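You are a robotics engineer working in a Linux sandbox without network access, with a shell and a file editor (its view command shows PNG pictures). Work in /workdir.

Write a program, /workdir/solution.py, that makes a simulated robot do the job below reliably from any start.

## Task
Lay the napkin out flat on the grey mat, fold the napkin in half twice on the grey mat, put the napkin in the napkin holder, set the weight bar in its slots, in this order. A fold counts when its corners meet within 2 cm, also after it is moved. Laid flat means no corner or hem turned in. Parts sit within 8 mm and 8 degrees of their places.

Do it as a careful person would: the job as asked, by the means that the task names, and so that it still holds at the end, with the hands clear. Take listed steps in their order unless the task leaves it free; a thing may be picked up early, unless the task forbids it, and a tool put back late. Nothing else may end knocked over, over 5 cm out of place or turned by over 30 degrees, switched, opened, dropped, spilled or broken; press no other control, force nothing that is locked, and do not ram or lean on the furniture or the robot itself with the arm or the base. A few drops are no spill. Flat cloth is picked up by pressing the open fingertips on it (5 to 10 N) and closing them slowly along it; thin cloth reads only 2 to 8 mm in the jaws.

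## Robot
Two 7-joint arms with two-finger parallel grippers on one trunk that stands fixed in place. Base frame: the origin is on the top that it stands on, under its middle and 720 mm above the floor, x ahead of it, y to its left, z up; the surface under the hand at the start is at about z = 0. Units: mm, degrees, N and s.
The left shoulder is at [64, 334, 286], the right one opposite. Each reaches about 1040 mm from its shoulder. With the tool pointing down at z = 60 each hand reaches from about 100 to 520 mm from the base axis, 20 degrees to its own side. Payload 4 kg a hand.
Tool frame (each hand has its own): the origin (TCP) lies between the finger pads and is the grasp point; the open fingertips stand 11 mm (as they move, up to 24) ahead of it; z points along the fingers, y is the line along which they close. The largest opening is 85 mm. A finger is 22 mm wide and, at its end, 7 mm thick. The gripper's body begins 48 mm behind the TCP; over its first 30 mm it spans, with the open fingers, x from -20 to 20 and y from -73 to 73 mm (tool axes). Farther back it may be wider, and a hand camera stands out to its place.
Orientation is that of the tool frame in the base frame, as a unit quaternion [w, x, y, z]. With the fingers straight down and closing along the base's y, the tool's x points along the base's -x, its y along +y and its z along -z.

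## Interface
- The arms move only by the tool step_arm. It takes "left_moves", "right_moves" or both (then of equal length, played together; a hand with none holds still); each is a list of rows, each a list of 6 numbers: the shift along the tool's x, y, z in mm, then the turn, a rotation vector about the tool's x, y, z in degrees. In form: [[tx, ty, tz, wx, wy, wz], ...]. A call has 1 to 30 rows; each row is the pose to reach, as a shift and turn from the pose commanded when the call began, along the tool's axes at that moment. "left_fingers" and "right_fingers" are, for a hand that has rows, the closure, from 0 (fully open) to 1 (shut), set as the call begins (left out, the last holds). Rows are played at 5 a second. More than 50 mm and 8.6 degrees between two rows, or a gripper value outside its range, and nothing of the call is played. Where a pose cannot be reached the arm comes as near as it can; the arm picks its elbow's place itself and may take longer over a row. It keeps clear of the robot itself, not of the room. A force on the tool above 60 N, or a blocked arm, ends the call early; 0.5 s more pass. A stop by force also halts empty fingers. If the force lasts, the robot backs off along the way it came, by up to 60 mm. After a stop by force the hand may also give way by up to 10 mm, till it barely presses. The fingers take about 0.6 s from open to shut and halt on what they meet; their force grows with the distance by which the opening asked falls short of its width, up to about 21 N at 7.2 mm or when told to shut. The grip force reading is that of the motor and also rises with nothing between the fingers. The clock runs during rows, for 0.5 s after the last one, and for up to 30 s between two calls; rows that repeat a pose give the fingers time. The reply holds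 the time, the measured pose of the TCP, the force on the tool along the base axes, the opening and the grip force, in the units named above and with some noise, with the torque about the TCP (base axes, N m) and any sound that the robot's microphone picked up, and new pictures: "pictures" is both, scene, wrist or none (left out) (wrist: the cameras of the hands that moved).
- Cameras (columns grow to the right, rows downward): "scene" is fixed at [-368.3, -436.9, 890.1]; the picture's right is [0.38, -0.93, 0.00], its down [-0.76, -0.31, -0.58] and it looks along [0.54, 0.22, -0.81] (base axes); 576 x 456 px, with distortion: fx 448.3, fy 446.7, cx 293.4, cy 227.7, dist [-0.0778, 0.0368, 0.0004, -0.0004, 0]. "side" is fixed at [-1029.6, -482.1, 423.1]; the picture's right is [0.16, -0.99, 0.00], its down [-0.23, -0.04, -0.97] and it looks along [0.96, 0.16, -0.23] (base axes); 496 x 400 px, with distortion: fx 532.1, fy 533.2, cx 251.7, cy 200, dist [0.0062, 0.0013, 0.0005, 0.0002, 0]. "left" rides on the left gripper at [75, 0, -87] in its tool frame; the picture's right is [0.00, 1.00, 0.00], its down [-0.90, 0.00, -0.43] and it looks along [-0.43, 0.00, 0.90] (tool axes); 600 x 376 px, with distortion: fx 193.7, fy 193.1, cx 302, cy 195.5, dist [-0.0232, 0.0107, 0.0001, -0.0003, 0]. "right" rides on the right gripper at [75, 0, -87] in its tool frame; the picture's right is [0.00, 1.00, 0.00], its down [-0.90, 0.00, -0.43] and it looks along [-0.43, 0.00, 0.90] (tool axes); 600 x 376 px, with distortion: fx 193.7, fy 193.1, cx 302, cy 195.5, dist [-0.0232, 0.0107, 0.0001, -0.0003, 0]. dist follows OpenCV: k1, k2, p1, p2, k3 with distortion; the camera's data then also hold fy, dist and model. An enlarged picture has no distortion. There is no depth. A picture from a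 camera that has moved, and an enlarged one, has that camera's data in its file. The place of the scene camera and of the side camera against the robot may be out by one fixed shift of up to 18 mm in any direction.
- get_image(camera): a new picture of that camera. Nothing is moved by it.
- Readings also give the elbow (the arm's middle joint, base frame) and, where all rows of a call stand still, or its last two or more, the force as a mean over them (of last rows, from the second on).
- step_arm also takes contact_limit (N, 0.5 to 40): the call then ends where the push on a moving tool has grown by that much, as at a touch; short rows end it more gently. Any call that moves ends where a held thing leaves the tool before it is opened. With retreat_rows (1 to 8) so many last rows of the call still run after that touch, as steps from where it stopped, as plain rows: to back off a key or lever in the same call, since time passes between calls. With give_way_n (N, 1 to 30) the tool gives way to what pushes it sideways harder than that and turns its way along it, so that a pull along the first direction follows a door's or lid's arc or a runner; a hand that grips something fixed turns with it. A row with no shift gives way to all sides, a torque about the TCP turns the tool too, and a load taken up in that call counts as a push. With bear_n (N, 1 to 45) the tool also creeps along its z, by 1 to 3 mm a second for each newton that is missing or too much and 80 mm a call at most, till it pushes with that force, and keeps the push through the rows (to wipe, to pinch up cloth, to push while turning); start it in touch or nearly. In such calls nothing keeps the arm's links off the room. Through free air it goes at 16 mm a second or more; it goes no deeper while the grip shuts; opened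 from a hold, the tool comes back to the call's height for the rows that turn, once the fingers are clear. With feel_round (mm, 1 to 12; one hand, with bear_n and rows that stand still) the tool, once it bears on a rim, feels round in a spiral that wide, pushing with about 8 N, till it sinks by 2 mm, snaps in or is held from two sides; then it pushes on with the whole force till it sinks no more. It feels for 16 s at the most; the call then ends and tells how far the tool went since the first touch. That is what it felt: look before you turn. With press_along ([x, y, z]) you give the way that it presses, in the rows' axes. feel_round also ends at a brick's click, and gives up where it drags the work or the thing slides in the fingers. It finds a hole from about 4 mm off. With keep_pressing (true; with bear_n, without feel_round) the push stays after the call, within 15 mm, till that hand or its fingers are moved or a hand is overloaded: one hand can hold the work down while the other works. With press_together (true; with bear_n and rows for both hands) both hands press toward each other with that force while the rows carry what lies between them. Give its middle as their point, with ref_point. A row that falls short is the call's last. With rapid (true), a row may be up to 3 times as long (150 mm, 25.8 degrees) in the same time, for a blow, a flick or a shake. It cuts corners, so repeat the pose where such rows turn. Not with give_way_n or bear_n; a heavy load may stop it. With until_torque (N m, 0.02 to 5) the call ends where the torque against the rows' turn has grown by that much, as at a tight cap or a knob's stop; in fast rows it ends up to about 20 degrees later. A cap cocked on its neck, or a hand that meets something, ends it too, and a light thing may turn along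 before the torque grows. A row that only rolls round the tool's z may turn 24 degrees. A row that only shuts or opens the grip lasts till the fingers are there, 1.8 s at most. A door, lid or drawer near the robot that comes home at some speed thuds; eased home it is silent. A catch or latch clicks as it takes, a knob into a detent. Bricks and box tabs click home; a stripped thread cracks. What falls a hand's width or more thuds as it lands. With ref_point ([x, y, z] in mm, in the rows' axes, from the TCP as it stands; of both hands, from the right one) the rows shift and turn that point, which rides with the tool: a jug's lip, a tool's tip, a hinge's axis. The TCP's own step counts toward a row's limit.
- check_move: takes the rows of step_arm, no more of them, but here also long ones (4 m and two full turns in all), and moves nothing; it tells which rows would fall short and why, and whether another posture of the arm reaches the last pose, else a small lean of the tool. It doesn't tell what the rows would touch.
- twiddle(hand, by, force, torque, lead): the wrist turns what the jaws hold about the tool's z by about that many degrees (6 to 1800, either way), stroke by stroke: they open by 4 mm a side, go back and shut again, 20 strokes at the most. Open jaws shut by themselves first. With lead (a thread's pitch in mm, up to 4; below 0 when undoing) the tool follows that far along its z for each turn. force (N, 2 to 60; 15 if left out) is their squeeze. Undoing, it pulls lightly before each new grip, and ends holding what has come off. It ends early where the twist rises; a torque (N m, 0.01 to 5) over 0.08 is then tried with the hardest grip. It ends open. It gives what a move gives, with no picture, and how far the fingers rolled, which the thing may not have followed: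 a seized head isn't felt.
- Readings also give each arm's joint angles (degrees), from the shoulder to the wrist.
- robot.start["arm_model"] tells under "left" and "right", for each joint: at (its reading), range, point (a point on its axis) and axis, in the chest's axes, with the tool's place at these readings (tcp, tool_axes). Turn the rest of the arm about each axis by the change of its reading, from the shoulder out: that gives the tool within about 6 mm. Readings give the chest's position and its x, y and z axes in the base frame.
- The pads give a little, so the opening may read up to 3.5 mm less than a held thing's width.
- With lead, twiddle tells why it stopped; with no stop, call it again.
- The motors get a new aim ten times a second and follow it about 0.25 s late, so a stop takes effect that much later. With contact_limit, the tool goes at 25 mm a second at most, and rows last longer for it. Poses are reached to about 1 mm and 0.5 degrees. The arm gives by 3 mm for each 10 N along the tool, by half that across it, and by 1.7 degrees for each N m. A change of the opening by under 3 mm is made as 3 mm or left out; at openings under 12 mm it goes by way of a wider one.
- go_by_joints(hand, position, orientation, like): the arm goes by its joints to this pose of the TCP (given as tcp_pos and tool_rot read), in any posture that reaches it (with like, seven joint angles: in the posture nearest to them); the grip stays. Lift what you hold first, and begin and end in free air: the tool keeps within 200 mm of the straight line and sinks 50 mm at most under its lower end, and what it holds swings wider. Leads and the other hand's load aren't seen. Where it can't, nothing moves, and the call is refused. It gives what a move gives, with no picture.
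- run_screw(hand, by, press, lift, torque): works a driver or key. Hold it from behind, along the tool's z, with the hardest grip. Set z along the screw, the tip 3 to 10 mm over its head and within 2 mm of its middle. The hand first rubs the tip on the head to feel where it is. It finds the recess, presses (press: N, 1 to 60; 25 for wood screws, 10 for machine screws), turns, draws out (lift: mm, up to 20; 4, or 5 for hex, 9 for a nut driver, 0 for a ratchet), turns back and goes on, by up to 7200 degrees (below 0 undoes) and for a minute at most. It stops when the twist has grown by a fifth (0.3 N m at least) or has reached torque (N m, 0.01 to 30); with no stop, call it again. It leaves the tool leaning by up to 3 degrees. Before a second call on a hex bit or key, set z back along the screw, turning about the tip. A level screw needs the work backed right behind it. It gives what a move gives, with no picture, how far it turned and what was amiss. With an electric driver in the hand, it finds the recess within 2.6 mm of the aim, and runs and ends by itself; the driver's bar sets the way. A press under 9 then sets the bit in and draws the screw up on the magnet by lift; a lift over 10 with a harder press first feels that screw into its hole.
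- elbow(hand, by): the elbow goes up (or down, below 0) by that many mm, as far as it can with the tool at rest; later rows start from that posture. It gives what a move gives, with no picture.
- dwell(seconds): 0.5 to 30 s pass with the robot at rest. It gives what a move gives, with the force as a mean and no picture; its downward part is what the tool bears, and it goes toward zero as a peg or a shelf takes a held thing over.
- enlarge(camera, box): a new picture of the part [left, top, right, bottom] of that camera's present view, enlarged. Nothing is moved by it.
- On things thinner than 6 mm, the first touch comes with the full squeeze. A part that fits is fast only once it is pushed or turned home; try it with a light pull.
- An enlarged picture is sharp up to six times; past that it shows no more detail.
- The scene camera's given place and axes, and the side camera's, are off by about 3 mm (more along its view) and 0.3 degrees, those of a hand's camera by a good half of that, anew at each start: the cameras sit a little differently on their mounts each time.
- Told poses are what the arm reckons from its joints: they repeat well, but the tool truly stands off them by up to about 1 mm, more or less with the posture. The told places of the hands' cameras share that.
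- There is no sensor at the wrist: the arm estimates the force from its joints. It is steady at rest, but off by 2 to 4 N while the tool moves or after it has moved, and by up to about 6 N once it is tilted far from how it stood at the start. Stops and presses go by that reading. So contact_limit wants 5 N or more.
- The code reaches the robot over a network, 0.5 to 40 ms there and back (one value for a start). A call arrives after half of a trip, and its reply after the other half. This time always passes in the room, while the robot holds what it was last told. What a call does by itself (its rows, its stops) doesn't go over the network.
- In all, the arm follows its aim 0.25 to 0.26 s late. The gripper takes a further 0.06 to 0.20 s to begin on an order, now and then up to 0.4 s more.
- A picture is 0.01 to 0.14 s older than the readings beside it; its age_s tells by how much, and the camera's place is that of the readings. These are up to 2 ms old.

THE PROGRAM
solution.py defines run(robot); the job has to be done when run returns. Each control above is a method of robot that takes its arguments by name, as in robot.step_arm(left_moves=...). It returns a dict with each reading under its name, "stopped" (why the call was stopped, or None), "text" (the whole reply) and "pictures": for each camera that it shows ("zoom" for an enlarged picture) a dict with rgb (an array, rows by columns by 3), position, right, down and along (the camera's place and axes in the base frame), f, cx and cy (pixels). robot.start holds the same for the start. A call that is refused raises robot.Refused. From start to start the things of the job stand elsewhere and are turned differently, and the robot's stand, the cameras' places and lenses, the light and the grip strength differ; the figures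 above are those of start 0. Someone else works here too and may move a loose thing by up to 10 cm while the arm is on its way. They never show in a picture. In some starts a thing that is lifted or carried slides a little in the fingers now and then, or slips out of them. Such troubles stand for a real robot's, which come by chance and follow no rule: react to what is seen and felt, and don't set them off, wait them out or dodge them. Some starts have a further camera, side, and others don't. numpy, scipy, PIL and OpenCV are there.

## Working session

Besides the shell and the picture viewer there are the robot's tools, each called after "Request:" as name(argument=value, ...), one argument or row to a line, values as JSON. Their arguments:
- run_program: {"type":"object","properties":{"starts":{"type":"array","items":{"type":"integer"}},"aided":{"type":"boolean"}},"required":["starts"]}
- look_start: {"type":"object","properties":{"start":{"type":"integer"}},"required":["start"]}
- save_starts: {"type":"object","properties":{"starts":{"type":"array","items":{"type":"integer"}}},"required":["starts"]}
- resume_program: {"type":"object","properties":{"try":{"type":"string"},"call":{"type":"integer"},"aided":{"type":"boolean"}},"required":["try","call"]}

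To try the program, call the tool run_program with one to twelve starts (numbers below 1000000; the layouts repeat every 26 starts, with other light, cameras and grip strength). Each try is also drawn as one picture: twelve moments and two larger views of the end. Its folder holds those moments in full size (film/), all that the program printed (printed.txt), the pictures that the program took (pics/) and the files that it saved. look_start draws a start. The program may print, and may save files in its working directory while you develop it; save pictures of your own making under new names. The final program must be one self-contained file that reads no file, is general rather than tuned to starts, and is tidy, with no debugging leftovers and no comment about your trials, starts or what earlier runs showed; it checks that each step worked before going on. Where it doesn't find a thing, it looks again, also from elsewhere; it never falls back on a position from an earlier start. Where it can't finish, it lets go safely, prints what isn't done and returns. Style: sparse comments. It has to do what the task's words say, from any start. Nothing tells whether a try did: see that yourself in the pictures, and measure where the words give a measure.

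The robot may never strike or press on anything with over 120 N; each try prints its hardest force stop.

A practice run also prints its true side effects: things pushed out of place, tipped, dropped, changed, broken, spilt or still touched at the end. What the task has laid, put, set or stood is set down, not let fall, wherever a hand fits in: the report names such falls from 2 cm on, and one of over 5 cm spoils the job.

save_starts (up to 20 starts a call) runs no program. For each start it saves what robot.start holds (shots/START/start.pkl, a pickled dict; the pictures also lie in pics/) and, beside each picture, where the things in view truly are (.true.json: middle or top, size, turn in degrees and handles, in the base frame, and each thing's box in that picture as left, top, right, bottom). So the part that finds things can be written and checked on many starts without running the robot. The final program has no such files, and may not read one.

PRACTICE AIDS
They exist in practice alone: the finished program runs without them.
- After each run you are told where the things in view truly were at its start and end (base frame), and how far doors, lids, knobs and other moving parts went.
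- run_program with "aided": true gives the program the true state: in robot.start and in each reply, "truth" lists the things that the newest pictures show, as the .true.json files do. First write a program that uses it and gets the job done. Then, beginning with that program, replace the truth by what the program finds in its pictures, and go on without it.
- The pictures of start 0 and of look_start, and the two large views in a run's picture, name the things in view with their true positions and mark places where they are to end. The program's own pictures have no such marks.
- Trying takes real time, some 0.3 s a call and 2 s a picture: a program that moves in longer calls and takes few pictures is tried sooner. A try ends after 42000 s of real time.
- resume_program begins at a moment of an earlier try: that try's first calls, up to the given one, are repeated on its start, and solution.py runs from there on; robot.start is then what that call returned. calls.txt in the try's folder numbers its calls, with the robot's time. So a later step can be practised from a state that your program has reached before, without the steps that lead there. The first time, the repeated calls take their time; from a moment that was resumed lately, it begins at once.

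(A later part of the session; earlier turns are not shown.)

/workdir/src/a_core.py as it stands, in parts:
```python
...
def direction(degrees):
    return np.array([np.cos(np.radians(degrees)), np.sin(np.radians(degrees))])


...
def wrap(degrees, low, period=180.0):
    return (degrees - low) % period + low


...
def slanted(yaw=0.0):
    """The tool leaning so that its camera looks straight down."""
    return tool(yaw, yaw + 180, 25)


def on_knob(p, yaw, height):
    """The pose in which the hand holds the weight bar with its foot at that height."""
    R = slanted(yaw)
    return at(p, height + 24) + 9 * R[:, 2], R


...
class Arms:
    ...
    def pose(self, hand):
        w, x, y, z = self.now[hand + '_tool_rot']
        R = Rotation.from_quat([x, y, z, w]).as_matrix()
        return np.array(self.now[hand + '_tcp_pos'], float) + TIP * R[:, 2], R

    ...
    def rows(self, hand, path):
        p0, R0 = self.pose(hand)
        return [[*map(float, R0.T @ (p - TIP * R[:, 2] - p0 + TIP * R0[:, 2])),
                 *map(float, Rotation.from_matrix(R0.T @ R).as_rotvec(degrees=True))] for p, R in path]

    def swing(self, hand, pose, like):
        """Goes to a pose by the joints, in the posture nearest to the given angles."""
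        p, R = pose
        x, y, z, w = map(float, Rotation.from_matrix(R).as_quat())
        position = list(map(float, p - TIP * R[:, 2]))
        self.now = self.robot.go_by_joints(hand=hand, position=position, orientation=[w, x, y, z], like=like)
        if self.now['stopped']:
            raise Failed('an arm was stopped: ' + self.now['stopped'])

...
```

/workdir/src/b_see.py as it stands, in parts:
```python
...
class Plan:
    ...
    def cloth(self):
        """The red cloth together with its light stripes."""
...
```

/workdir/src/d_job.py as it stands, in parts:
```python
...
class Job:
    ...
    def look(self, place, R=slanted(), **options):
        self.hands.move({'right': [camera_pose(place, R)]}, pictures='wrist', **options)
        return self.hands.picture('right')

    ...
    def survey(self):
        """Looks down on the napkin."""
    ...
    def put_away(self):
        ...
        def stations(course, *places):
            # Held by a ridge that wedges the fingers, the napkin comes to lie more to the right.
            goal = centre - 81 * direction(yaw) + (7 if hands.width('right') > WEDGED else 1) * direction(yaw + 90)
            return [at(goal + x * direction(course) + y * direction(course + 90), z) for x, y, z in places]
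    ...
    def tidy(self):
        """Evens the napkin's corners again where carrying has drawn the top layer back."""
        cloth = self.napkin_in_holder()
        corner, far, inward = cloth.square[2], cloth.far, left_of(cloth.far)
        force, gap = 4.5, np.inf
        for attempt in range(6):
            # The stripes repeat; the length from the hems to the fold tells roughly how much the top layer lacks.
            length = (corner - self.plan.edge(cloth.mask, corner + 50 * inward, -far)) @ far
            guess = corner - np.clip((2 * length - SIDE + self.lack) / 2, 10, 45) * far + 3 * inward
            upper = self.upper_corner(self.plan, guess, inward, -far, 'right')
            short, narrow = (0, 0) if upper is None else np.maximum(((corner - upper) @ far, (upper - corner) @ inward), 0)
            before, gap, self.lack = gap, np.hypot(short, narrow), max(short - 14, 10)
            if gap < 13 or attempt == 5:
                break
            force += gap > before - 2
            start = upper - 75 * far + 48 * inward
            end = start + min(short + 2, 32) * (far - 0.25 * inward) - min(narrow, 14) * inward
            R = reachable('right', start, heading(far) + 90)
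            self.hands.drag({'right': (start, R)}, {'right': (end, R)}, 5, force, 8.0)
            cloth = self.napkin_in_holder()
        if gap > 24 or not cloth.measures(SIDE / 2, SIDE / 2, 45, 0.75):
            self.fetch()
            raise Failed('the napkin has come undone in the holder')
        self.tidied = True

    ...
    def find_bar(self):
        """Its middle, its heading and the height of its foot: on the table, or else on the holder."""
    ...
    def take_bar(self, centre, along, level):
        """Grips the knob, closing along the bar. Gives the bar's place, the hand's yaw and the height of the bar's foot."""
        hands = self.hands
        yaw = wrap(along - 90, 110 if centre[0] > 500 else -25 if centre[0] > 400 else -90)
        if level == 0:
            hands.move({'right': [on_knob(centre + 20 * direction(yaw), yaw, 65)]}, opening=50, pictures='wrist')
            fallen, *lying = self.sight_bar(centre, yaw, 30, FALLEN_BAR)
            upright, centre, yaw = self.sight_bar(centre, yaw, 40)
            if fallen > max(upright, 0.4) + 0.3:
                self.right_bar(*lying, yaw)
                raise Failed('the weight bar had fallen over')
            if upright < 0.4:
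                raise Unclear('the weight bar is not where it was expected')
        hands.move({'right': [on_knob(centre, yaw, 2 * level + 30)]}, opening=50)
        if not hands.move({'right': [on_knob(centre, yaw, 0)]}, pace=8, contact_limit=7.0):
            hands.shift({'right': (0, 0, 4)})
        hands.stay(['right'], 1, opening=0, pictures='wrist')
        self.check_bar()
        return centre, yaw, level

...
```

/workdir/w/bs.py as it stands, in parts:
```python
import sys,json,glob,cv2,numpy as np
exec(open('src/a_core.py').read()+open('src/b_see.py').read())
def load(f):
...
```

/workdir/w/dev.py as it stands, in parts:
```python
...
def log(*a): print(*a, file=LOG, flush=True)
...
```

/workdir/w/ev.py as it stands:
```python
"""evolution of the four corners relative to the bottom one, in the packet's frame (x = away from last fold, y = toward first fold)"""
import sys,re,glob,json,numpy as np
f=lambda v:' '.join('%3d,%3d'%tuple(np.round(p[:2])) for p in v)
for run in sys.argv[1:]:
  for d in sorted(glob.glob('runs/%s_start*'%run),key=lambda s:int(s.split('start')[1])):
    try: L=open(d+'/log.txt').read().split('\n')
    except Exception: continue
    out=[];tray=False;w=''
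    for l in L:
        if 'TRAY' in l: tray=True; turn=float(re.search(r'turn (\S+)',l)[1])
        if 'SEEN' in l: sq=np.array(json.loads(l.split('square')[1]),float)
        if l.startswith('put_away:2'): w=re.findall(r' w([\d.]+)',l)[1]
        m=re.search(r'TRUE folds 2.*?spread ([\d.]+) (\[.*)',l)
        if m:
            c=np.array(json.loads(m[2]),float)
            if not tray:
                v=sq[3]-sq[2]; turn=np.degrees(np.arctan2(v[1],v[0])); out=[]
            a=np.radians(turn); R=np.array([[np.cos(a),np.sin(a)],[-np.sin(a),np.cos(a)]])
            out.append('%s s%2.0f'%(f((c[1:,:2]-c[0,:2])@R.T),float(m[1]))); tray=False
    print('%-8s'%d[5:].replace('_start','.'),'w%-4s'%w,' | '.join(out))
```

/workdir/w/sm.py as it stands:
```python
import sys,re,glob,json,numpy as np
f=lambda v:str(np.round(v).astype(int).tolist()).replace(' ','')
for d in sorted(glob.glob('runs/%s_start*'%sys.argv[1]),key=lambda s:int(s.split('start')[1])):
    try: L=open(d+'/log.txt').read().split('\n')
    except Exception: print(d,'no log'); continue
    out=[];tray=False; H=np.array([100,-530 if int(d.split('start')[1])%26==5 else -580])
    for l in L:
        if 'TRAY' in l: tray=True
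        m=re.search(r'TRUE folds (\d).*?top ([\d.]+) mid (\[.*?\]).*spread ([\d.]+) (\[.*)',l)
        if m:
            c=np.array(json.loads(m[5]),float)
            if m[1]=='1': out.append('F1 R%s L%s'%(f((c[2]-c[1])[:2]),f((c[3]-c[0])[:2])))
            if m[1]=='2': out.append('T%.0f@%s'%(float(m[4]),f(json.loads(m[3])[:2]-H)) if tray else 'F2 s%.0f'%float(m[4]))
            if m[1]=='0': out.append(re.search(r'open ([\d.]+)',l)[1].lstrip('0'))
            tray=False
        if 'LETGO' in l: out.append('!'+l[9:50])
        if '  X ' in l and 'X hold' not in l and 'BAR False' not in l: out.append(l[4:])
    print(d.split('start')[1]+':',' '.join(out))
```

Request:
run_program(
  starts=[276,277,278,279,280,281,282,283,284,285,286,287],
  aided=true,
)

```text
start 276: the program ran to its end; ended at 359 s after 180 calls; force stops 0; side effects: none; picture: runs/258_start276/film.png
truly, at the start (base frame, mm): napkin middle [270.0, -94.0, 10.0], its own corners [[187.0, 85.0, 1.0], [112.0, -180.0, 1.0], [231.0, -221.0, 9.0], [381.0, 42.0, 1.0]], 54% lying open; grey mat top [182.0, -180.0, 0.0], turned -90.0 degrees; napkin holder top [100.0, -580.0, 4.0], turned -90.0 degrees; weight bar middle [282.0, -525.0, 17.0], turned 96.0 degrees; napkin holder middle [100.0, -580.0, 21.0], turned -90.0 degrees
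truly, at the end (base frame, mm): napkin middle [95.0, -582.0, 8.0], its own corners [[182.0, -673.0, 5.0], [183.0, -672.0, 7.0], [185.0, -670.0, 7.0], [185.0, -674.0, 6.0]], 26% lying open; grey mat top [182.0, -180.0, 0.0], turned -90.0 degrees; napkin holder top [100.0, -580.0, 4.0], turned -90.0 degrees; weight bar middle [100.0, -579.0, 35.0], turned 90.0 degrees; napkin holder middle [100.0, -580.0, 21.0], turned -90.0 degrees

start 277: the program ran to its end; ended at 270 s after 143 calls; force stops 0; side effects: none; picture: runs/258_start277/film.png
truly, at the start (base frame, mm): napkin middle [255.0, -62.0, 9.0], its own corners [[172.0, 120.0, 8.0], [97.0, -141.0, 1.0], [232.0, -210.0, 8.0], [345.0, 53.0, 9.0]], 54% lying open; grey mat top [182.0, -180.0, 0.0], turned -90.0 degrees; napkin holder top [100.0, -580.0, 4.0], turned -90.0 degrees; weight bar middle [300.0, -514.0, 17.0], turned -86.0 degrees; napkin holder middle [100.0, -580.0, 21.0], turned -90.0 degrees
truly, at the end (base frame, mm): napkin middle [255.0, -62.0, 9.0], its own corners [[172.0, 120.0, 8.0], [97.0, -141.0, 1.0], [232.0, -210.0, 8.0], [345.0, 53.0, 9.0]], 54% lying open; grey mat top [182.0, -180.0, 0.0], turned -90.0 degrees; napkin holder top [100.0, -580.0, 4.0], turned -90.0 degrees; weight bar middle [544.0, -530.0, 17.0], turned 4.0 degrees; napkin holder middle [100.0, -580.0, 21.0], turned -90.0 degrees
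Not done: lay the napkin flat and fold it; fold it again; put it in the holder; set the weight bar in its slots
Troubles: the fingers are empty; the weight bar is not in the fingers; an arm could not reach its place

start 278: the program ran to its end; ended at 343 s after 172 calls; force stops 0; side effects: none; picture: runs/258_start278/film.png
truly, at the start (base frame, mm): napkin middle [263.0, -122.0, 10.0], its own corners [[116.0, 21.0, 1.0], [142.0, -254.0, 1.0], [280.0, -261.0, 6.0], [336.0, 53.0, 28.0]], 55% lying open; grey mat top [182.0, -180.0, 0.0], turned -90.0 degrees; napkin holder top [100.0, -580.0, 4.0], turned -90.0 degrees; weight bar middle [272.0, -606.0, 17.0], turned -97.0 degrees; napkin holder middle [100.0, -580.0, 21.0], turned -90.0 degrees
truly, at the end (base frame, mm): napkin middle [102.0, -580.0, 8.0], its own corners [[189.0, -668.0, 5.0], [183.0, -674.0, 11.0], [193.0, -670.0, 12.0], [189.0, -674.0, 5.0]], 25% lying open; grey mat top [182.0, -180.0, 0.0], turned -90.0 degrees; napkin holder top [100.0, -580.0, 4.0], turned -90.0 degrees; weight bar middle [101.0, -580.0, 35.0], turned -90.0 degrees; napkin holder middle [100.0, -580.0, 21.0], turned -90.0 degrees

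start 279: the program ran to its end; ended at 395 s after 206 calls; force stops 0; side effects: none; picture: runs/258_start279/film.png
truly, at the start (base frame, mm): napkin middle [184.0, -84.0, 11.0], its own corners [[92.0, 95.0, 5.0], [24.0, -170.0, 1.0], [146.0, -222.0, 12.0], [303.0, 55.0, 9.0]], 53% lying open; grey mat top [182.0, -180.0, 0.0], turned -90.0 degrees; napkin holder top [100.0, -580.0, 4.0], turned -90.0 degrees; weight bar middle [279.0, -460.0, 17.0], turned 82.0 degrees
truly, at the end (base frame, mm): napkin middle [95.0, -585.0, 9.0], its own corners [[183.0, -672.0, 5.0], [174.0, -676.0, 11.0], [186.0, -674.0, 10.0], [188.0, -678.0, 5.0]], 26% lying open; grey mat top [182.0, -180.0, 0.0], turned -90.0 degrees; napkin holder top [100.0, -580.0, 4.0], turned -90.0 degrees; weight bar middle [100.0, -582.0, 35.0], turned 90.0 degrees; napkin holder middle [100.0, -580.0, 21.0], turned -90.0 degrees

start 280: the program ran to its end; ended at 341 s after 172 calls; force stops 0; side effects: none; picture: runs/258_start280/film.png
truly, at the start (base frame, mm): napkin middle [206.0, -129.0, 11.0], its own corners [[112.0, 58.0, 1.0], [46.0, -214.0, 1.0], [200.0, -282.0, 4.0], [368.0, 8.0, 4.0]], 58% lying open; grey mat top [182.0, -180.0, 0.0], turned -90.0 degrees; napkin holder top [100.0, -580.0, 4.0], turned -90.0 degrees; weight bar middle [277.0, -476.0, 17.0], turned -90.0 degrees; napkin holder middle [100.0, -580.0, 21.0], turned -90.0 degrees
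truly, at the end (base frame, mm): napkin middle [99.0, -581.0, 8.0], its own corners [[188.0, -671.0, 5.0], [180.0, -668.0, 12.0], [190.0, -668.0, 11.0], [187.0, -674.0, 5.0]], 26% lying open; grey mat top [182.0, -180.0, 0.0], turned -90.0 degrees; napkin holder top [100.0, -580.0, 4.0], turned -90.0 degrees; weight bar middle [99.0, -582.0, 35.0], turned -90.0 degrees; napkin holder middle [100.0, -580.0, 21.0], turned -90.0 degrees

start 281: the program ran to its end; ended at 418 s after 207 calls; force stops 0; side effects: none; picture: runs/258_start281/film.png
truly, at the start (base frame, mm): napkin middle [215.0, -169.0, 11.0], its own corners [[146.0, 22.0, 1.0], [54.0, -237.0, 1.0], [178.0, -331.0, 14.0], [307.0, -50.0, 4.0]], 51% lying open; grey mat top [182.0, -180.0, 0.0], turned -90.0 degrees; napkin holder top [100.0, -580.0, 4.0], turned -90.0 degrees; weight bar middle [275.0, -540.0, 17.0], turned -88.0 degrees; napkin holder middle [100.0, -580.0, 21.0], turned -90.0 degrees
truly, at the end (base frame, mm): napkin middle [101.0, -580.0, 8.0], its own corners [[196.0, -661.0, 5.0], [183.0, -670.0, 9.0], [194.0, -669.0, 8.0], [197.0, -668.0, 5.0]], 25% lying open; grey mat top [182.0, -180.0, 0.0], turned -90.0 degrees; napkin holder top [100.0, -580.0, 4.0], turned -90.0 degrees; weight bar middle [99.0, -580.0, 35.0], turned -90.0 degrees; napkin holder middle [100.0, -580.0, 21.0], turned -90.0 degrees

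start 282: the program ran to its end; ended at 346 s after 167 calls; force stops 0; side effects: none; picture: runs/258_start282/film.png
truly, at the start (base frame, mm): napkin middle [252.0, -140.0, 12.0], its own corners [[91.0, -24.0, 1.0], [150.0, -290.0, 1.0], [294.0, -282.0, 10.0], [325.0, 57.0, 27.0]], 52% lying open; grey mat top [182.0, -180.0, 0.0], turned -90.0 degrees; napkin holder top [100.0, -580.0, 4.0], turned -90.0 degrees; weight bar middle [291.0, -479.0, 17.0], turned -89.0 degrees; napkin holder middle [100.0, -580.0, 21.0], turned -90.0 degrees
truly, at the end (base frame, mm): napkin middle [95.0, -581.0, 8.0], its own corners [[181.0, -672.0, 5.0], [174.0, -676.0, 9.0], [182.0, -676.0, 9.0], [182.0, -678.0, 5.0]], 26% lying open; grey mat top [182.0, -180.0, 0.0], turned -90.0 degrees; napkin holder top [100.0, -580.0, 4.0], turned -90.0 degrees; weight bar middle [100.0, -579.0, 35.0], turned -90.0 degrees; napkin holder middle [100.0, -580.0, 21.0], turned -90.0 degrees

start 283: the program ran to its end; ended at 417 s after 204 calls; force stops 0; side effects: none; picture: runs/258_start283/film.png
truly, at the start (base frame, mm): napkin middle [185.0, -159.0, 10.0], its own corners [[74.0, 9.0, 1.0], [41.0, -262.0, 1.0], [164.0, -279.0, 13.0], [278.0, -26.0, 2.0]], 54% lying open; grey mat top [182.0, -180.0, 0.0], turned -90.0 degrees; napkin holder top [100.0, -580.0, 4.0], turned -90.0 degrees; weight bar middle [272.0, -549.0, 17.0], turned -89.0 degrees; napkin holder middle [100.0, -580.0, 21.0], turned -90.0 degrees
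truly, at the end (base frame, mm): napkin middle [94.0, -585.0, 8.0], its own corners [[179.0, -677.0, 5.0], [174.0, -677.0, 9.0], [183.0, -677.0, 9.0], [181.0, -682.0, 5.0]], 26% lying open; grey mat top [182.0, -180.0, 0.0], turned -90.0 degrees; napkin holder top [100.0, -580.0, 4.0], turned -90.0 degrees; weight bar middle [100.0, -581.0, 35.0], turned -90.0 degrees; napkin holder middle [100.0, -580.0, 21.0], turned -90.0 degrees

start 284: the program ran to its end; ended at 441 s after 224 calls; force stops 0; side effects: none; picture: runs/258_start284/film.png
truly, at the start (base frame, mm): napkin middle [266.0, -130.0, 12.0], its own corners [[101.0, -7.0, 1.0], [161.0, -273.0, 1.0], [314.0, -282.0, 11.0], [296.0, -13.0, 34.0]], 52% lying open; grey mat top [182.0, -180.0, 0.0], turned -90.0 degrees; napkin holder top [100.0, -580.0, 4.0], turned -90.0 degrees; weight bar middle [294.0, -608.0, 17.0], turned -114.0 degrees; napkin holder middle [100.0, -580.0, 21.0], turned -90.0 degrees
truly, at the end (base frame, mm): napkin middle [99.0, -579.0, 9.0], its own corners [[188.0, -666.0, 5.0], [185.0, -669.0, 11.0], [194.0, -666.0, 9.0], [189.0, -670.0, 6.0]], 26% lying open; grey mat top [182.0, -180.0, 0.0], turned -90.0 degrees; napkin holder top [100.0, -580.0, 4.0], turned -90.0 degrees; weight bar middle [100.0, -579.0, 35.0], turned -90.0 degrees; napkin holder middle [100.0, -580.0, 21.0], turned -90.0 degrees

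start 285: the program ran to its end; ended at 386 s after 201 calls; force stops 0; side effects: none; picture: runs/258_start285/film.png
truly, at the start (base frame, mm): napkin middle [247.0, -68.0, 10.0], its own corners [[165.0, 106.0, 1.0], [92.0, -159.0, 2.0], [211.0, -177.0, 2.0], [344.0, 56.0, 4.0]], 53% lying open; grey mat top [182.0, -180.0, 0.0], turned -90.0 degrees; napkin holder top [100.0, -580.0, 4.0], turned -90.0 degrees; weight bar middle [290.0, -459.0, 17.0], turned -103.0 degrees
truly, at the end (base frame, mm): napkin middle [94.0, -579.0, 8.0], its own corners [[185.0, -665.0, 5.0], [179.0, -666.0, 9.0], [182.0, -669.0, 9.0], [187.0, -672.0, 5.0]], 25% lying open; grey mat top [182.0, -180.0, 0.0], turned -90.0 degrees; napkin holder top [100.0, -580.0, 4.0], turned -90.0 degrees; weight bar middle [100.0, -580.0, 35.0], turned -90.0 degrees; napkin holder middle [100.0, -580.0, 21.0], turned -90.0 degrees

start 286: the program ran to its end; ended at 351 s after 171 calls; force stops 0; side effects: none; picture: runs/258_start286/film.png
truly, at the start (base frame, mm): napkin middle [184.0, -89.0, 10.0], its own corners [[99.0, 96.0, 8.0], [20.0, -163.0, 1.0], [156.0, -241.0, 4.0], [326.0, 29.0, 2.0]], 57% lying open; grey mat top [182.0, -180.0, 0.0], turned -90.0 degrees; napkin holder top [100.0, -580.0, 4.0], turned -90.0 degrees; weight bar middle [299.0, -519.0, 17.0], turned -112.0 degrees; napkin holder middle [100.0, -580.0, 21.0], turned -90.0 degrees
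truly, at the end (base frame, mm): napkin middle [93.0, -584.0, 8.0], its own corners [[177.0, -676.0, 5.0], [174.0, -675.0, 9.0], [183.0, -674.0, 9.0], [183.0, -680.0, 6.0]], 26% lying open; grey mat top [182.0, -180.0, 0.0], turned -90.0 degrees; napkin holder top [100.0, -580.0, 4.0], turned -90.0 degrees; weight bar middle [100.0, -581.0, 35.0], turned -90.0 degrees; napkin holder middle [100.0, -580.0, 21.0], turned -90.0 degrees

start 287: the program ran to its end; ended at 346 s after 172 calls; force stops 0; side effects: none; picture: runs/258_start287/film.png
truly, at the start (base frame, mm): napkin middle [239.0, -159.0, 11.0], its own corners [[129.0, 10.0, 8.0], [87.0, -256.0, 1.0], [210.0, -273.0, 13.0], [341.0, -21.0, 1.0]], 53% lying open; grey mat top [182.0, -180.0, 0.0], turned -90.0 degrees; napkin holder top [100.0, -580.0, 4.0], turned -90.0 degrees; weight bar middle [267.0, -630.0, 17.0], turned 90.0 degrees; napkin holder middle [100.0, -580.0, 21.0], turned -90.0 degrees
truly, at the end (base frame, mm): napkin middle [98.0, -578.0, 9.0], its own corners [[193.0, -666.0, 5.0], [183.0, -667.0, 10.0], [185.0, -667.0, 10.0], [192.0, -667.0, 5.0]], 25% lying open; grey mat top [182.0, -180.0, 0.0], turned -90.0 degrees; napkin holder top [100.0, -580.0, 4.0], turned -90.0 degrees; weight bar middle [101.0, -580.0, 35.0], turned 90.0 degrees; napkin holder middle [100.0, -580.0, 21.0], turned -90.0 degrees
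```

```bash
cd /workdir; python3 w/sm.py 258; python3 w/ev.py 258 | cut -c1-200
```

```text
276: .54 !the fingers are empty .54 .54 draw .79 near 1.0 .98 .98 lay 8s [[11,-4],[16,-2]] F1 R[9,9] L[0,7] F2 s8 T19@[-9,0] T5@[-5,-2] BAR True [100.0,-579.0,35.0] 90.0 0
277: .54 !the fingers are empty .54 !the weight bar is not in the fingers .54 !an arm could not reach its place .54 !an arm could not reach its place .54 !an arm could not reach its place .54 !an arm could not reach its place .54 !an arm could not reach its place .54 !an arm could not reach its place .54 !an arm could not reach its place .54 !an arm could not reach its place .54 !an arm could not reach its place .54 !an arm could not reach its place .54 !an arm could not reach its place .54 !an arm could not reach its place .54 !an arm could not reach its place
278: .55 .55 draw .77 near 1.0 .98 .99 lay 8s [[6,-2],[4,0]] F1 R[10,7] L[4,6] F2 s11 T22@[-3,3] T11@[2,0] BAR True [101.0,-580.0,35.0] -90.0 0
279: .53 .53 draw .75 near 1.0 .97 .98 lay 8s [[8,-2],[12,-2]] F1 R[13,9] L[2,10] F2 s8 T31@[-9,-4] T18@[-6,-5] T16@[-6,-5] T16@[-6,-5] T16@[-5,-5] T15@[-5,-5] BAR True [100.0,-582.0,35.0] 90.0 0
280: .58 .58 draw .89 near 1.0 .98 .98 lay 8s [[11,-3],[12,0]] F1 R[10,10] L[1,4] F2 s13 T25@[-6,0] T12@[-1,-1] BAR True [99.0,-582.0,35.0] -90.0 0
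281: .51 .51 draw .8 near 1.0 .98 .99 lay 8s [[13,-3],[14,-1]] F1 R[11,6] L[6,2] F2 s14 T32@[-4,1] T19@[0,0] T18@[0,0] T16@[1,0] !the weight bar is not in the fingers BAR True [99.0,-580.0,35.0] -90.0 0
282: .52 .52 draw .77 near 1.0 .98 .98 lay 9s [[-1,-6],[3,-4]] F1 R[11,8] L[5,5] F2 s15 T19@[-7,-1] T9@[-5,-1] BAR True [100.0,-579.0,35.0] -90.0 0
283: .54 .54 draw .8 near 1.0 .97 .98 lay 27s [[8,-2],[13,0]] F1 R[12,11] L[4,7] F2 s17 T20@[-8,-4] T10@[-6,-5] !the weight bar is not in the fingers BAR True [100.0,-581.0,35.0] -90.0 0
284: .52 !the weight bar is not in the fingers .52 !the fingers are empty .52 .52 draw .75 near 1.0 .98 .98 lay 8s [[7,-3],[9,-1]] F1 R[10,12] L[2,9] F2 s9 T23@[-7,4] T23@[-7,4] T10@[-1,1] !the fingers are empty !the fingers are empty BAR True [100.0,-579.0,35.0] -90.0 0
285: .53 !the fingers are empty .53 !it found no way there; nothing moved .53 draw .78 near 1.0 .97 .98 lay 8s [[11,-4],[13,1]] F1 R[13,10] L[4,9] F2 s10 T34@[-9,1] T13@[-6,1] T11@[-6,1] BAR True [100.0,-580.0,35.0] -90.0 0
286: .57 .57 draw .83 near 1.0 .97 .97 lay 9s [[5,-8],[9,-4]] F1 R[8,9] L[2,9] F2 s22 T22@[-10,-3] T11@[-7,-4] BAR True [100.0,-581.0,35.0] -90.0 0
287: .53 .53 draw .78 near 1.0 .97 .97 lay 8s [[10,-4],[9,-4]] F1 R[9,10] L[-3,5] F2 s9 T22@[-5,2] T11@[-2,2] BAR True [101.0,-580.0,35.0] 90.0 0
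258.276  w2.4    2,  4   3,  3   5, -1 s 8 | -15,  5  -1,  5   3, -1 s19 |   1,  1   3,  3   3, -1 s 5
258.277  w     
258.278  w2.6   -2,  0   0,  0   3, -4 s11 | -20,  2  -5,  2   0, -5 s22 |  -6, -6   4, -2   0, -6 s11
258.279  w2.4    4, -3   6, -3   7, -4 s 8 | -27, -1   0, -1   4, -6 s31 | -13, -4   1, -1   4, -6 s18 | -11, -3   2, -2   4, -6 s16 | -11, -3   2, -2   4, -6 s16 | -10, -3   3, -2   5, -6 s16 |  -9, 
258.280  w2.4   -4,  4   0,  4   1, -2 s13 | -24,  1  -6,  4  -2, -3 s25 |  -8,  3   2,  3  -1, -3 s12
258.281  w2.3   -9,-10  -2,-10   1, -7 s14 | -30,-11  -8, -8  -1, -7 s32 | -16,-10  -4, -9   1, -7 s19 | -15, -9  -2, -8   1, -7 s18 | -13, -8  -2, -8   1, -7 s16
258.282  w2.7    0,-12   9,-12   3, -6 s15 | -17, -3   1, -4   1, -6 s19 |  -7, -4   1, -4   1, -6 s 9
258.283  w2.4    7, -2  15, -7   3, -4 s17 | -14,  5   2,  2   2, -5 s20 |  -5,  0   4,  0   2, -5 s10
258.284  w2.4    4,  4   4,  1   6, -3 s 9 | -21,  2  -5,  3   0, -4 s23 | -21,  3  -5,  3   0, -4 s23 |  -3, -3   6,  0   1, -4 s10
258.285  w2.3    6, -4   7, -7   6, -6 s10 | -32, -8  -4, -3   2, -7 s34 | -10, -4  -3, -4   2, -7 s13 |  -6, -1  -3, -4   2, -7 s11
258.286  w2.3    7, -8  20,-10   7, -4 s22 | -15,  1   4,  2   6, -4 s22 |  -3,  1   6,  2   6, -4 s11
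258.287  w2.3   -4,  3  -4,  1   4,  1 s 9 | -21,  2  -9,  0  -1, -1 s22 | -10,  0  -8,  0  -1, -1 s11
```

```bash
cd /workdir && grep -v "SEEN\|TRUE" runs/258_start277/log.txt | sed 's/l\[[^w]*w[0-9.]* //; s/| \[\[.*\]\] [0-9.]* [0-9.]*//' | cut -c1-260 | head -90
```

```text
clear_hands:1    t1.2 r1 r[382,-497,284] F[0,0,0] w85.2 
swing right [-28.0, 15.4, 0.1, 94.7, 0.0, 69.9, -62.0] 6.1
swing left [39.5, 14.6, -1.0, 70.1, -8.7, 87.5, 49.4] 11.2
   LOCATE MAT z0 score 0.51 [ 182.7 -183.3] -0.25
look:4           t14.6 r16 r[431,-448,268] F[0,-1,1] w0.0 
   LOCATE BAR z10 score 0.68 [ 299.8 -517.4] 94.00
take_bar:12      t18.7 r23 r[314,-516,81] F[0,0,0] w50.5 
   LOCATE FALLEN_BAR z19 score 0.79 [ 296.8 -500.8] 273.50
   LOCATE BAR z10 score 0.82 [ 298.8 -513.6] 94.00
take_bar:1       t20.1 r27 r[294,-514,46] F[0,-1,-1] w50.5 
take_bar:4       t21.8 r28 r[295,-514,16] F[0,1,0] w50.5 
take_bar:1       t23.4 r29 r[295,-514,16] F[1,0,1] w24.8 
carry_bar:30     t27.8 r34 r[472,-571,37] F[0,-2,0] w0.0  STOP  17 (right hand): the held thing left the tool; the commanded pose is now the measured one
carry_bar:1      t28.5 r34 r[472,-571,37] F[-1,-1,0] w0.0 
   LETGO the fingers are empty
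clear_hands:3    t29.8 r36 r[471,-572,130] F[0,-1,0] w85.2 
swing right [-30.3, 15.3, -3.1, 94.9, 1.1, 69.6, -62.8] 32.8
clear_hands:1    t33.5 r38 r[420,-521,250] F[-1,0,0] w85.2 
swing right [-30.3, 15.3, -3.1, 94.8, 1.1, 69.6, -62.8] 34.2
swing left [39.4, 14.6, -1.1, 70.1, -8.7, 87.5, 49.4] 35.0
look:4           t36.4 r41 r[431,-449,268] F[-1,-1,0] w0.0 
   LOCATE BAR z10 score 0.70 [ 473.8 -577.4] 4.75
take_bar:6       t39.2 r44 r[473,-561,81] F[0,-1,1] w50.5 
   LOCATE FALLEN_BAR z19 score 0.91 [ 484.8 -575.6] 364.50
   LOCATE BAR z10 score 0.82 [ 473.6 -575.6] 184.25
take_bar:1       t40.5 r45 r[474,-579,46] F[-1,-1,0] w50.5 
take_bar:4       t42.2 r46 r[474,-580,16] F[0,-1,0] w50.5 
take_bar:1       t43.5 r48 r[474,-580,16] F[1,-1,0] w0.0 
   LETGO the weight bar is not in the fingers
clear_hands:3    t44.6 r49 r[474,-580,130] F[0,0,-1] w84.9 
swing right [-30.3, 15.3, -3.0, 94.7, 0.9, 69.8, -62.8] 47.2
clear_hands:1    t47.9 r51 r[420,-520,250] F[-1,-1,-1] w84.9 
swing right [-30.3, 15.4, -3.0, 94.7, 0.9, 69.8, -62.9] 48.6
swing left [36.7, 14.8, -4.9, 70.0, -7.5, 87.4, 48.5] 49.4
look:4           t50.7 r53 r[430,-449,268] F[-1,-1,0] w0.0 
   LOCATE BAR z10 score 0.73 [ 545. -533.] 4.25
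take_bar:23      t56.7 r59 r[528,-535,104] F[-1,0,-1] w50.5 
    TEXT right hand out of reach, approached as far as the arm can: row 21 (row 21: joint 6, 7 at its end (1 is at the shoulder); short by 12.0 mm and 9.0 degrees)
   LETGO an arm could not reach its place
clear_hands:1    t58.0 r60 r[526,-535,121] F[0,0,-1] w85.2 
    TEXT right hand out of reach, approached as far as the arm can: row 1 (row 1: joint 6, 7 at its end (1 is at the shoulder); short by 9.0 mm and 0.0 degrees)
swing right [-28.5, 15.7, -0.8, 94.4, 0.3, 70.2, -62.5] 64.3
clear_hands:1    t65.0 r64 r[420,-520,249] F[0,-1,0] w85.2 
swing right [-28.6, 15.7, -0.8, 94.4, 0.3, 70.2, -62.5] 65.7
swing left [36.8, 14.8, -4.9, 70.0, -7.6, 87.4, 48.5] 66.5
look:4           t67.9 r67 r[429,-449,269] F[0,-1,1] w0.0 
   LOCATE BAR z10 score 0.74 [ 545.  -532.2] 4.25
take_bar:23      t73.8 r72 r[528,-534,104] F[-1,1,0] w50.5 
    TEXT right hand out of reach, approached as far as the arm can: row 21 (row 21: joint 6, 7 at its end (1 is at the shoulder); short by 12.0 mm and 9.0 degrees)
   LETGO an arm could not reach its place
clear_hands:1    t75.1 r74 r[526,-534,121] F[-1,0,-1] w85.2 
    TEXT right hand out of reach, approached as far as the arm can: row 1 (row 1: joint 6, 7 at its end (1 is at the shoulder); short by 10.0 mm and 0.0 degrees)
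swing right [-29.3, 15.4, -1.5, 94.8, 0.3, 69.8, -62.3] 81.4
clear_hands:1    t82.1 r78 r[420,-520,250] F[0,-1,-1] w85.2 
swing right [-29.3, 15.4, -1.5, 94.7, 0.2, 69.8, -62.3] 82.8
swing left [36.8, 14.8, -4.9, 70.0, -7.6, 87.4, 48.5] 83.6
look:4           t85.2 r81 r[430,-449,268] F[-1,-1,0] w0.0 
   LOCATE BAR z10 score 0.72 [ 545.  -532.2] 4.50
take_bar:23      t91.2 r86 r[529,-534,105] F[-1,0,-1] w49.6 
    TEXT right hand out of reach, approached as far as the arm can: row 21 (row 21: joint 6, 7 at its end (1 is at the shoulder); short by 12.0 mm and 9.0 degrees)
   LETGO an arm could not reach its place
clear_hands:1    t92.5 r88 r[527,-535,117] F[0,1,-1] w85.2 
    TEXT right hand out of reach, approached as far as the arm can: row 1 (row 1: joint 6, 7 at its end (1 is at the shoulder); short by 13.0 mm and 0.0 degrees)
swing right [-28.1, 15.2, -0.1, 94.8, 0.0, 69.8, -62.2] 98.8
clear_hands:1    t99.5 r92 r[420,-520,250] F[-1,-1,0] w85.2 
swing right [-28.1, 15.3, -0.1, 94.8, 0.0, 69.8, -62.2] 100.2
swing left [34.1, 14.9, -8.7, 69.9, -6.4, 87.2, 47.6] 101.0
look:4           t102.4 r95 r[429,-449,268] F[0,-1,0] w0.0 
   LOCATE BAR z10 score 0.73 [ 544.6 -532.2] 4.50
take_bar:23      t108.4 r100 r[529,-534,104] F[-1,0,0] w49.6 
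    TEXT right hand out of reach, approached as far as the arm can: row 21 (row 21: joint 6, 7 at its end (1 is at the shoulder); short by 12.0 mm and 9.0 degrees)
   LETGO an arm could not reach its place
clear_hands:1    t109.6 r101 r[527,-535,122] F[-1,0,0] w85.2 
    TEXT right hand out of reach, approached as far as the arm can: row 1 (row 1: joint 6, 7 at its end (1 is at the shoulder); short by 9.0 mm and 0.0 degrees)
swing right [-27.9, 15.6, 0.3, 94.5, -0.2, 70.2, -62.0] 116.0
clear_hands:1    t116.7 r106 r[420,-520,250] F[0,-1,0] w85.2 
swing right [-27.9, 15.6, 0.3, 94.5, -0.2, 70.2, -62.0] 117.4
swing left [36.8, 14.8, -4.9, 70.0, -7.6, 87.4, 48.5] 118.3
look:4           t119.7 r109 r[430,-449,268] F[0,-2,0] w0.0 
   LOCATE BAR z10 score 0.74 [ 545. -533.] 4.25
take_bar:23      t125.8 r115 r[528,-535,104] F[0,0,0] w50.5 
    TEXT right hand out of reach, approached as far as the arm can: row 21 (row 21: joint 6, 7 at its end (1 is at the shoulder); short by 12.0 mm and 9.0 degrees)
   LETGO an arm could not reach its place
clear_hands:1    t127.0 r116 r[527,-534,121] F[-1,0,-1] w85.2 
    TEXT right hand out of reach, approached as far as the arm can: row 1 (row 1: joint 6, 7 at its end (1 is at the shoulder); short by 9.0 mm and 0.0 degrees)
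swing right [-29.7, 15.7, -2.3, 94.4, 0.7, 70.1, -62.6] 133.4
clear_hands:1    t134.1 r121 r[420,-520,250] F[1,0,-1] w85.2 
swing right [-29.8, 15.6, -2.2, 94.4, 0.7, 70.1, -62.6] 134.8
swing left [36.7, 14.8, -4.9, 70.0, -7.6, 87.4, 48.5] 135.6
look:4           t136.9 r124 r[430,-449,269] F[-1,-1,0] w0.0 
```

```bash
cd /workdir && grep -v "SEEN\|TRUE" runs/258_start285/log.txt | sed 's/l\[[^w]*w[0-9.]* //; s/| \[\[.*\]\] [0-9.]* [0-9.]*//' | cut -c1-200 | sed -n 14,44p
```

```text
carry_bar:1      t26.4 r30 r[449,-560,35] F[-2,1,0] w0.0 
   LETGO the fingers are empty
clear_hands:3    t27.6 r32 r[450,-560,131] F[-2,1,-2] w85.3 
swing right [-29.4, 15.6, -1.7, 94.5, 0.4, 70.1, -62.6] 30.7
clear_hands:1    t31.4 r34 r[420,-520,250] F[-1,1,-1] w85.3 
swing right [-29.3, 15.6, -1.7, 94.5, 0.4, 70.1, -62.7] 32.1
swing left [39.5, 14.6, -0.7, 70.2, -8.9, 87.4, 49.7] 33.0
look:4           t34.6 r37 r[430,-449,268] F[-2,0,1] w0.0 
   LOCATE BAR z10 score 0.83 [ 441.  -566.2] 142.00
take_bar:5       t37.3 r40 r[450,-553,80] F[-3,2,1] w49.9 
   LOCATE FALLEN_BAR z19 score 0.94 [ 441.2 -565.6] 322.00
   LOCATE BAR z10 score 0.80 [ 443.2 -567.6] 142.00
take_bar:1       t38.6 r42 r[441,-571,46] F[-2,0,2] w49.9 
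take_bar:4       t40.4 r43 r[441,-570,16] F[-2,1,1] w49.9 
take_bar:1       t41.5 r44 r[441,-571,16] F[-2,1,2] w24.9 
carry_bar:24     t47.0 r49 r[604,-569,34] F[-2,1,-2] w24.9 
lower_bar:5      t48.7 r51 r[603,-571,19] F[-1,1,0] w24.9  STOP  5 (right hand): the force on the tool changed by as much as was asked; the commanded pose now l
release_bar:1    t49.8 r52 r[603,-570,19] F[0,0,0] w49.9 
release_bar:3    t51.1 r53 r[604,-570,126] F[-1,0,-1] w49.6 
clear_hands:1    t52.3 r54 r[603,-570,130] F[-1,0,-2] w85.3 
swing right [-0.7, 40.1, 48.4, 98.7, 115.5, -49.2, -100.0] 52.3
   LETGO it found no way there; nothing moved
clear_hands:1    t53.0 r55 r[603,-570,130] F[-1,0,-2] w85.3 
swing right [-28.2, 15.4, -0.4, 94.7, 0.2, 69.9, -62.1] 62.0
clear_hands:1    t62.7 r61 r[420,-520,250] F[-1,-1,-1] w85.3 
swing right [-28.2, 15.4, -0.4, 94.6, 0.3, 69.9, -62.0] 63.4
swing left [39.5, 14.6, -0.8, 70.1, -8.9, 87.4, 49.7] 64.2
  X draw
hover:12         t67.2 r65 r[257,-214,74] F[-1,0,0] w0.0 
press:3          t68.4 r67 r[256,-217,4] F[-1,1,0] w0.0 
press:2          t69.3 r70 r[257,-217,3] F[-2,1,11] w0.0 
```

```bash
cd /workdir; sed -i 's/goal = centre - 81 \* direction(yaw)/goal = centre - 78 * direction(yaw)/' src/d_job.py; cat > w/e34.py <<'E'

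def run(robot):
    job = Job(robot); h = job.hands; job.survey(); job.look((430, -470, 400), slanted(90), opening=0)
    yaws = list(range(-90, 291, 20)); first = True
    print('         ', ' '.join('%3d' % y for y in yaws))
    for x in (200, 280, 360, 440, 520, 600, 680):
        for y in (-380, -480, -580, -680, -740):
            out = []
            for yaw in yaws:
                c = np.array([x, y], float); p0, R0 = h.pose('right'); p1, R1 = on_knob(c + 20 * direction(yaw), yaw, 65)
                path = [((p0 + p1) / 2, slanted((90 + yaw) / 2)), (p1, R1), on_knob(c, yaw, 30), on_knob(c, yaw, 0)]
                r = robot.check_move(right_moves=h.rows('right', path))
                log(x, y, yaw, {k: v for k, v in r.items() if k != 'pictures'})
                out.append('  X' if 'short' in r['text'] else '  .')
            print('%3d %4d ' % (x, y), ' '.join(out))
E
sh mk.sh w/e34.py
```

```text
1542 solution.py
```

Request:
run_program(
  starts=[277],
  aided=true,
)

```text
start 277: the program ran to its end; ended at 18 s after 705 calls; force stops 0; side effects: none; picture: runs/259_start277/film.png
truly, at the start (base frame, mm): napkin middle [255.0, -62.0, 9.0], its own corners [[172.0, 120.0, 8.0], [97.0, -141.0, 1.0], [232.0, -210.0, 8.0], [345.0, 53.0, 9.0]], 54% lying open; grey mat top [182.0, -180.0, 0.0], turned -90.0 degrees; napkin holder top [100.0, -580.0, 4.0], turned -90.0 degrees; weight bar middle [300.0, -514.0, 17.0], turned -86.0 degrees; napkin holder middle [100.0, -580.0, 21.0], turned -90.0 degrees
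truly, at the end (base frame, mm): napkin middle [255.0, -62.0, 9.0], its own corners [[172.0, 120.0, 8.0], [97.0, -141.0, 1.0], [232.0, -210.0, 8.0], [345.0, 53.0, 9.0]], 54% lying open; grey mat top [182.0, -180.0, 0.0], turned -90.0 degrees; napkin holder top [100.0, -580.0, 4.0], turned -90.0 degrees; weight bar middle [300.0, -514.0, 17.0], turned -86.0 degrees
.   .   .   .   .   .   .   .   X   X   X   .   .   .   .   .   .   .
280 -680    .   .   .   .   .   .   .   .   .   .   .   .   .   .   .   .   .   .   .   .
280 -740    .   .   .   .   .   .   .   .   .   .   .   .   .   .   .   .   .   .   .   .
360 -380    .   .   .   .   .   .   .   .   .   .   .   X   X   X   X   X   .   .   .   .
360 -480    .   .   .   .   .   .   .   .   .   .   .   X   X   X   .   .   .   .   .   .
360 -580    .   .   .   .   .   .   .   .   .   .   .   .   .   .   .   .   .   .   .   .
360 -680    .   .   .   .   .   .   .   .   .   .   .   .   .   .   .   .   .   .   .   .
360 -740    .   .   .   .   .   .   .   .   .   .   .   .   .   .   .   .   .   .   .   .
440 -380    .   .   .   .   .   .   .   .   .   .   .   .   .   .   .   .   .   .   .   .
440 -480    .   .   .   .   .   .   .   .   .   .   .   .   .   .   .   .   .   .   .   .
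440 -580    .   .   .   .   .   .   .   .   .   .   .   .   .   .   .   .   .   .   .   .
440 -680    .   .   .   .   .   .   .   .   .   .   .   .   .   .   .   .   .   .   .   .
440 -740    .   X   .   .   .   .   .   .   .   .   .   .   .   .   .   .   .   .   .   X
520 -380    .   X   .   .   .   .   .   .   .   .   .   .   .   .   .   .   .   .   .   X
520 -480    .   X   .   .   .   .   .   .   .   .   .   .   .   .   .   .   .   .   .   X
520 -580    .   X   .   .   .   .   .   .   .   .   .   .   .   .   .   .   .   .   .   X
520 -680    .   X   X   X   .   .   .   .   .   .   .   .   .   .   .   .   .   .   .   X
520 -740    .   X   X   X   X   .   .   .   .   .   .   .   .   .   .   .   .   .   .   X
600 -380    .   X   X   X   .   .   .   .   .   .   .   .   .   .   .   .   .   .   .   X
600 -480    .   X   X   X   .   .   .   .   .   .   .   .   .   .   .   .   .   .   .   X
600 -580    .   X   X   X   X   .   .   .   .   .   .   .   .   .   .   .   .   .   .   X
600 -680    X   X   X   X   X   X   .   .   .   .   .   .   .   .   .   .   .   .   X   X
600 -740    X   X   X   X   X   X   X   .   .   .   .   .   .   .   .   .   .   X   X   X
680 -380    .   X   X   X   X   X   X   .   .   .   .   .   .   .   .   .   .   .   .   X
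680 -480    .   X   X   X   X   X   X   .   .   .   .   .   .   .   .   .   .   .   .   X
680 -580    X   X   X   X   X   X   X   .   .   .   .   .   .   .   .   .   .   .   X   X
680 -680    X   X   X   X   X   X   X   X   .   .   .   .   .   .   .   .   .   X   X   X
680 -740    X   X   X   X   X   X   X   X   .   .   .   .   .   .   .   .   X   X   X   X
```

```bash
cd /workdir && grep "^520 -580" runs/259_start277/log.txt | cut -c1-500 | sed -n '1p;5p;10p;19p'; cat runs/259_start277/printed.txt | head -5
```

```text
520 -580 -90 {'stopped': None, 'text': 'every row is in reach', 'every row is in reach': '', 'truth': [{'name': 'napkin', 'centre': [255.0, -62.0, 9.0], 'corners': [[172.0, 120.0, 8.0], [97.0, -141.0, 1.0], [267.0, -258.0, 2.0], [387.0, 70.0, 1.0]], 'top_z': 42.0, 'own_corners': [[172.0, 120.0, 8.0], [97.0, -141.0, 1.0], [232.0, -210.0, 8.0], [345.0, 53.0, 9.0]], 'lies_open': 0.54}, {'name': 'grey mat', 'top': [182.0, -180.0, 0.0], 'size': [520.0, 460.0], 'yaw': -90.0}, {'name': 'napkin holder',
520 -580 -10 {'stopped': None, 'text': 'every row is in reach', 'every row is in reach': '', 'truth': [{'name': 'napkin', 'centre': [255.0, -62.0, 9.0], 'corners': [[172.0, 120.0, 8.0], [97.0, -141.0, 1.0], [267.0, -258.0, 2.0], [387.0, 70.0, 1.0]], 'top_z': 42.0, 'own_corners': [[172.0, 120.0, 8.0], [97.0, -141.0, 1.0], [232.0, -210.0, 8.0], [345.0, 53.0, 9.0]], 'lies_open': 0.54}, {'name': 'grey mat', 'top': [182.0, -180.0, 0.0], 'size': [520.0, 460.0], 'yaw': -90.0}, {'name': 'napkin holder',
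520 -580 90 {'stopped': None, 'text': 'every row is in reach', 'every row is in reach': '', 'truth': [{'name': 'napkin', 'centre': [255.0, -62.0, 9.0], 'corners': [[172.0, 120.0, 8.0], [97.0, -141.0, 1.0], [267.0, -258.0, 2.0], [387.0, 70.0, 1.0]], 'top_z': 42.0, 'own_corners': [[172.0, 120.0, 8.0], [97.0, -141.0, 1.0], [232.0, -210.0, 8.0], [345.0, 53.0, 9.0]], 'lies_open': 0.54}, {'name': 'grey mat', 'top': [182.0, -180.0, 0.0], 'size': [520.0, 460.0], 'yaw': -90.0}, {'name': 'napkin holder', 
520 -580 270 {'stopped': None, 'text': 'every row is in reach', 'every row is in reach': '', 'truth': [{'name': 'napkin', 'centre': [255.0, -62.0, 9.0], 'corners': [[172.0, 120.0, 8.0], [97.0, -141.0, 1.0], [267.0, -258.0, 2.0], [387.0, 70.0, 1.0]], 'top_z': 42.0, 'own_corners': [[172.0, 120.0, 8.0], [97.0, -141.0, 1.0], [232.0, -210.0, 8.0], [345.0, 53.0, 9.0]], 'lies_open': 0.54}, {'name': 'grey mat', 'top': [182.0, -180.0, 0.0], 'size': [520.0, 460.0], 'yaw': -90.0}, {'name': 'napkin holder',
          -90 -70 -50 -30 -10  10  30  50  70  90 110 130 150 170 190 210 230 250 270 290
200 -380    X   .   .   .   .   .   .   X   X   X   X   X   X   X   X   X   X   X   .   X
200 -480    X   .   .   .   .   .   .   X   X   X   X   X   X   X   X   X   .   .   .   X
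200 -580    .   .   .   .   .   .   .   .   X   X   X   X   X   X   .   .   .   .   .   .
200 -680    .   .   .   .   .   .   .   .   .   .   .   .   .   .   .   .   .   .   .   .
```

```bash
cd /workdir && sed -n '1p;5,9p' runs/259_start277/printed.txt; grep -h "^200 -480 -90\|^520 -580 -70\|^280 -480 90" runs/259_start277/log.txt | cut -c1-420
```

```text
          -90 -70 -50 -30 -10  10  30  50  70  90 110 130 150 170 190 210 230 250 270 290
200 -680    .   .   .   .   .   .   .   .   .   .   .   .   .   .   .   .   .   .   .   .
200 -740    .   .   .   .   .   .   .   .   .   .   .   .   .   .   .   .   .   .   .   .
280 -380    X   .   .   .   .   .   .   .   .   .   X   X   X   X   X   X   X   .   .   .
280 -480    X   .   .   .   .   .   .   .   .   X   X   X   X   X   X   .   .   .   .   .
280 -580    .   .   .   .   .   .   .   .   .   .   X   X   X   .   .   .   .   .   .   .
200 -480 -90 {'stopped': None, 'text': 'right hand would fall short: row 2, 3, 4 (row 2: joint 4 at its end (1 is at the shoulder); short by 98.0 mm and 165.0 degrees; another posture of the arm reaches the last pose)', 'right hand would fall short': 'row 2, 3, 4 (row 2: joint 4 at its end (1 is at the shoulder); short by 98.0 mm and 165.0 degrees; another posture of the arm reaches the last pose)', 'truth': [{'name'
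280 -480 90 {'stopped': None, 'text': 'right hand would fall short: row 3, 4 (row 3: joint 4, 7 at its end (1 is at the shoulder); short by 11.0 mm and 0.0 degrees; no clear posture reaches the last pose from here; it does with the tool turned by [-11.0, 10.0, -4.0] degrees about the base axes)', 'right hand would fall short': 'row 3, 4 (row 3: joint 4, 7 at its end (1 is at the shoulder); short by 11.0 mm and 0.0 de
520 -580 -70 {'stopped': None, 'text': 'right hand would fall short: row 2, 3, 4 (row 2: joint 6, 7 at its end (1 is at the shoulder); short by 12.0 mm and 7.0 degrees; another posture of the arm reaches the last pose)', 'right hand would fall short': 'row 2, 3, 4 (row 2: joint 6, 7 at its end (1 is at the shoulder); short by 12.0 mm and 7.0 degrees; another posture of the arm reaches the last pose)', 'truth': [{'nam
```

```bash
cd /workdir && python3 - <<'E'
p='src/d_job.py'
s=open(p).read()
s=s.replace("""        yaw = wrap(along - 90, 110 if centre[0] > 500 else -25 if centre[0] > 400 else -90)
""","""        yaw = wrap(along - 90, 68 if centre[0] > 500 else -25 if centre[0] > 400 else -90)
        if not hands.reaches('right', [on_knob(centre, yaw, height) for height in (65, 0)]):
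            yaw = wrap(yaw + 180, -90, 360)
""")
s=s.replace("""        if gap > 24 or not cloth.measures""","""        if gap > 24 or not cloth.measures""")
open(p,'w').write(s)
p='src/a_core.py'
s=open(p).read()
s=s.replace("""    def swing(self, hand, pose, like):""","""    def reaches(self, hand, path):
        return 'short' not in self.robot.check_move(**{hand + '_moves': self.rows(hand, path)})['text']

    def swing(self, hand, pose, like):""")
open(p,'w').write(s)
E
cat > w/e35.py <<'E'

NOTES = ()
_pb = Job.park_bar
def pb(self):
    _pb(self); self.survey(); self.find_bar(); self.done = True
Job.park_bar = pb
E
sh mk.sh w/e35.py; grep " 47.2 s" runs/258_start277/calls.txt
```

```text
1538 solution.py
26 47.2 s go_by_joints
```

Request:
resume_program(
  try="258_start277",
  call=26,
  aided=true,
)

```text
start 277: the program ran to its end; ended at 78 s after 19 calls; force stops 0; side effects: none; picture: runs/260_start277/film.png
truly, at the start (base frame, mm): napkin middle [255.0, -62.0, 9.0], its own corners [[172.0, 120.0, 8.0], [97.0, -141.0, 1.0], [232.0, -210.0, 8.0], [345.0, 53.0, 9.0]], 54% lying open; grey mat top [182.0, -180.0, 0.0], turned -90.0 degrees; napkin holder top [100.0, -580.0, 4.0], turned -90.0 degrees; weight bar middle [300.0, -514.0, 17.0], turned -86.0 degrees; napkin holder middle [100.0, -580.0, 21.0], turned -90.0 degrees
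truly, at the end (base frame, mm): napkin middle [255.0, -62.0, 9.0], its own corners [[172.0, 120.0, 8.0], [97.0, -141.0, 1.0], [232.0, -210.0, 8.0], [345.0, 53.0, 9.0]], 54% lying open; grey mat top [182.0, -180.0, 0.0], turned -90.0 degrees; napkin holder top [100.0, -580.0, 4.0], turned -90.0 degrees; weight bar middle [599.0, -570.0, 17.0], turned 90.0 degrees
```

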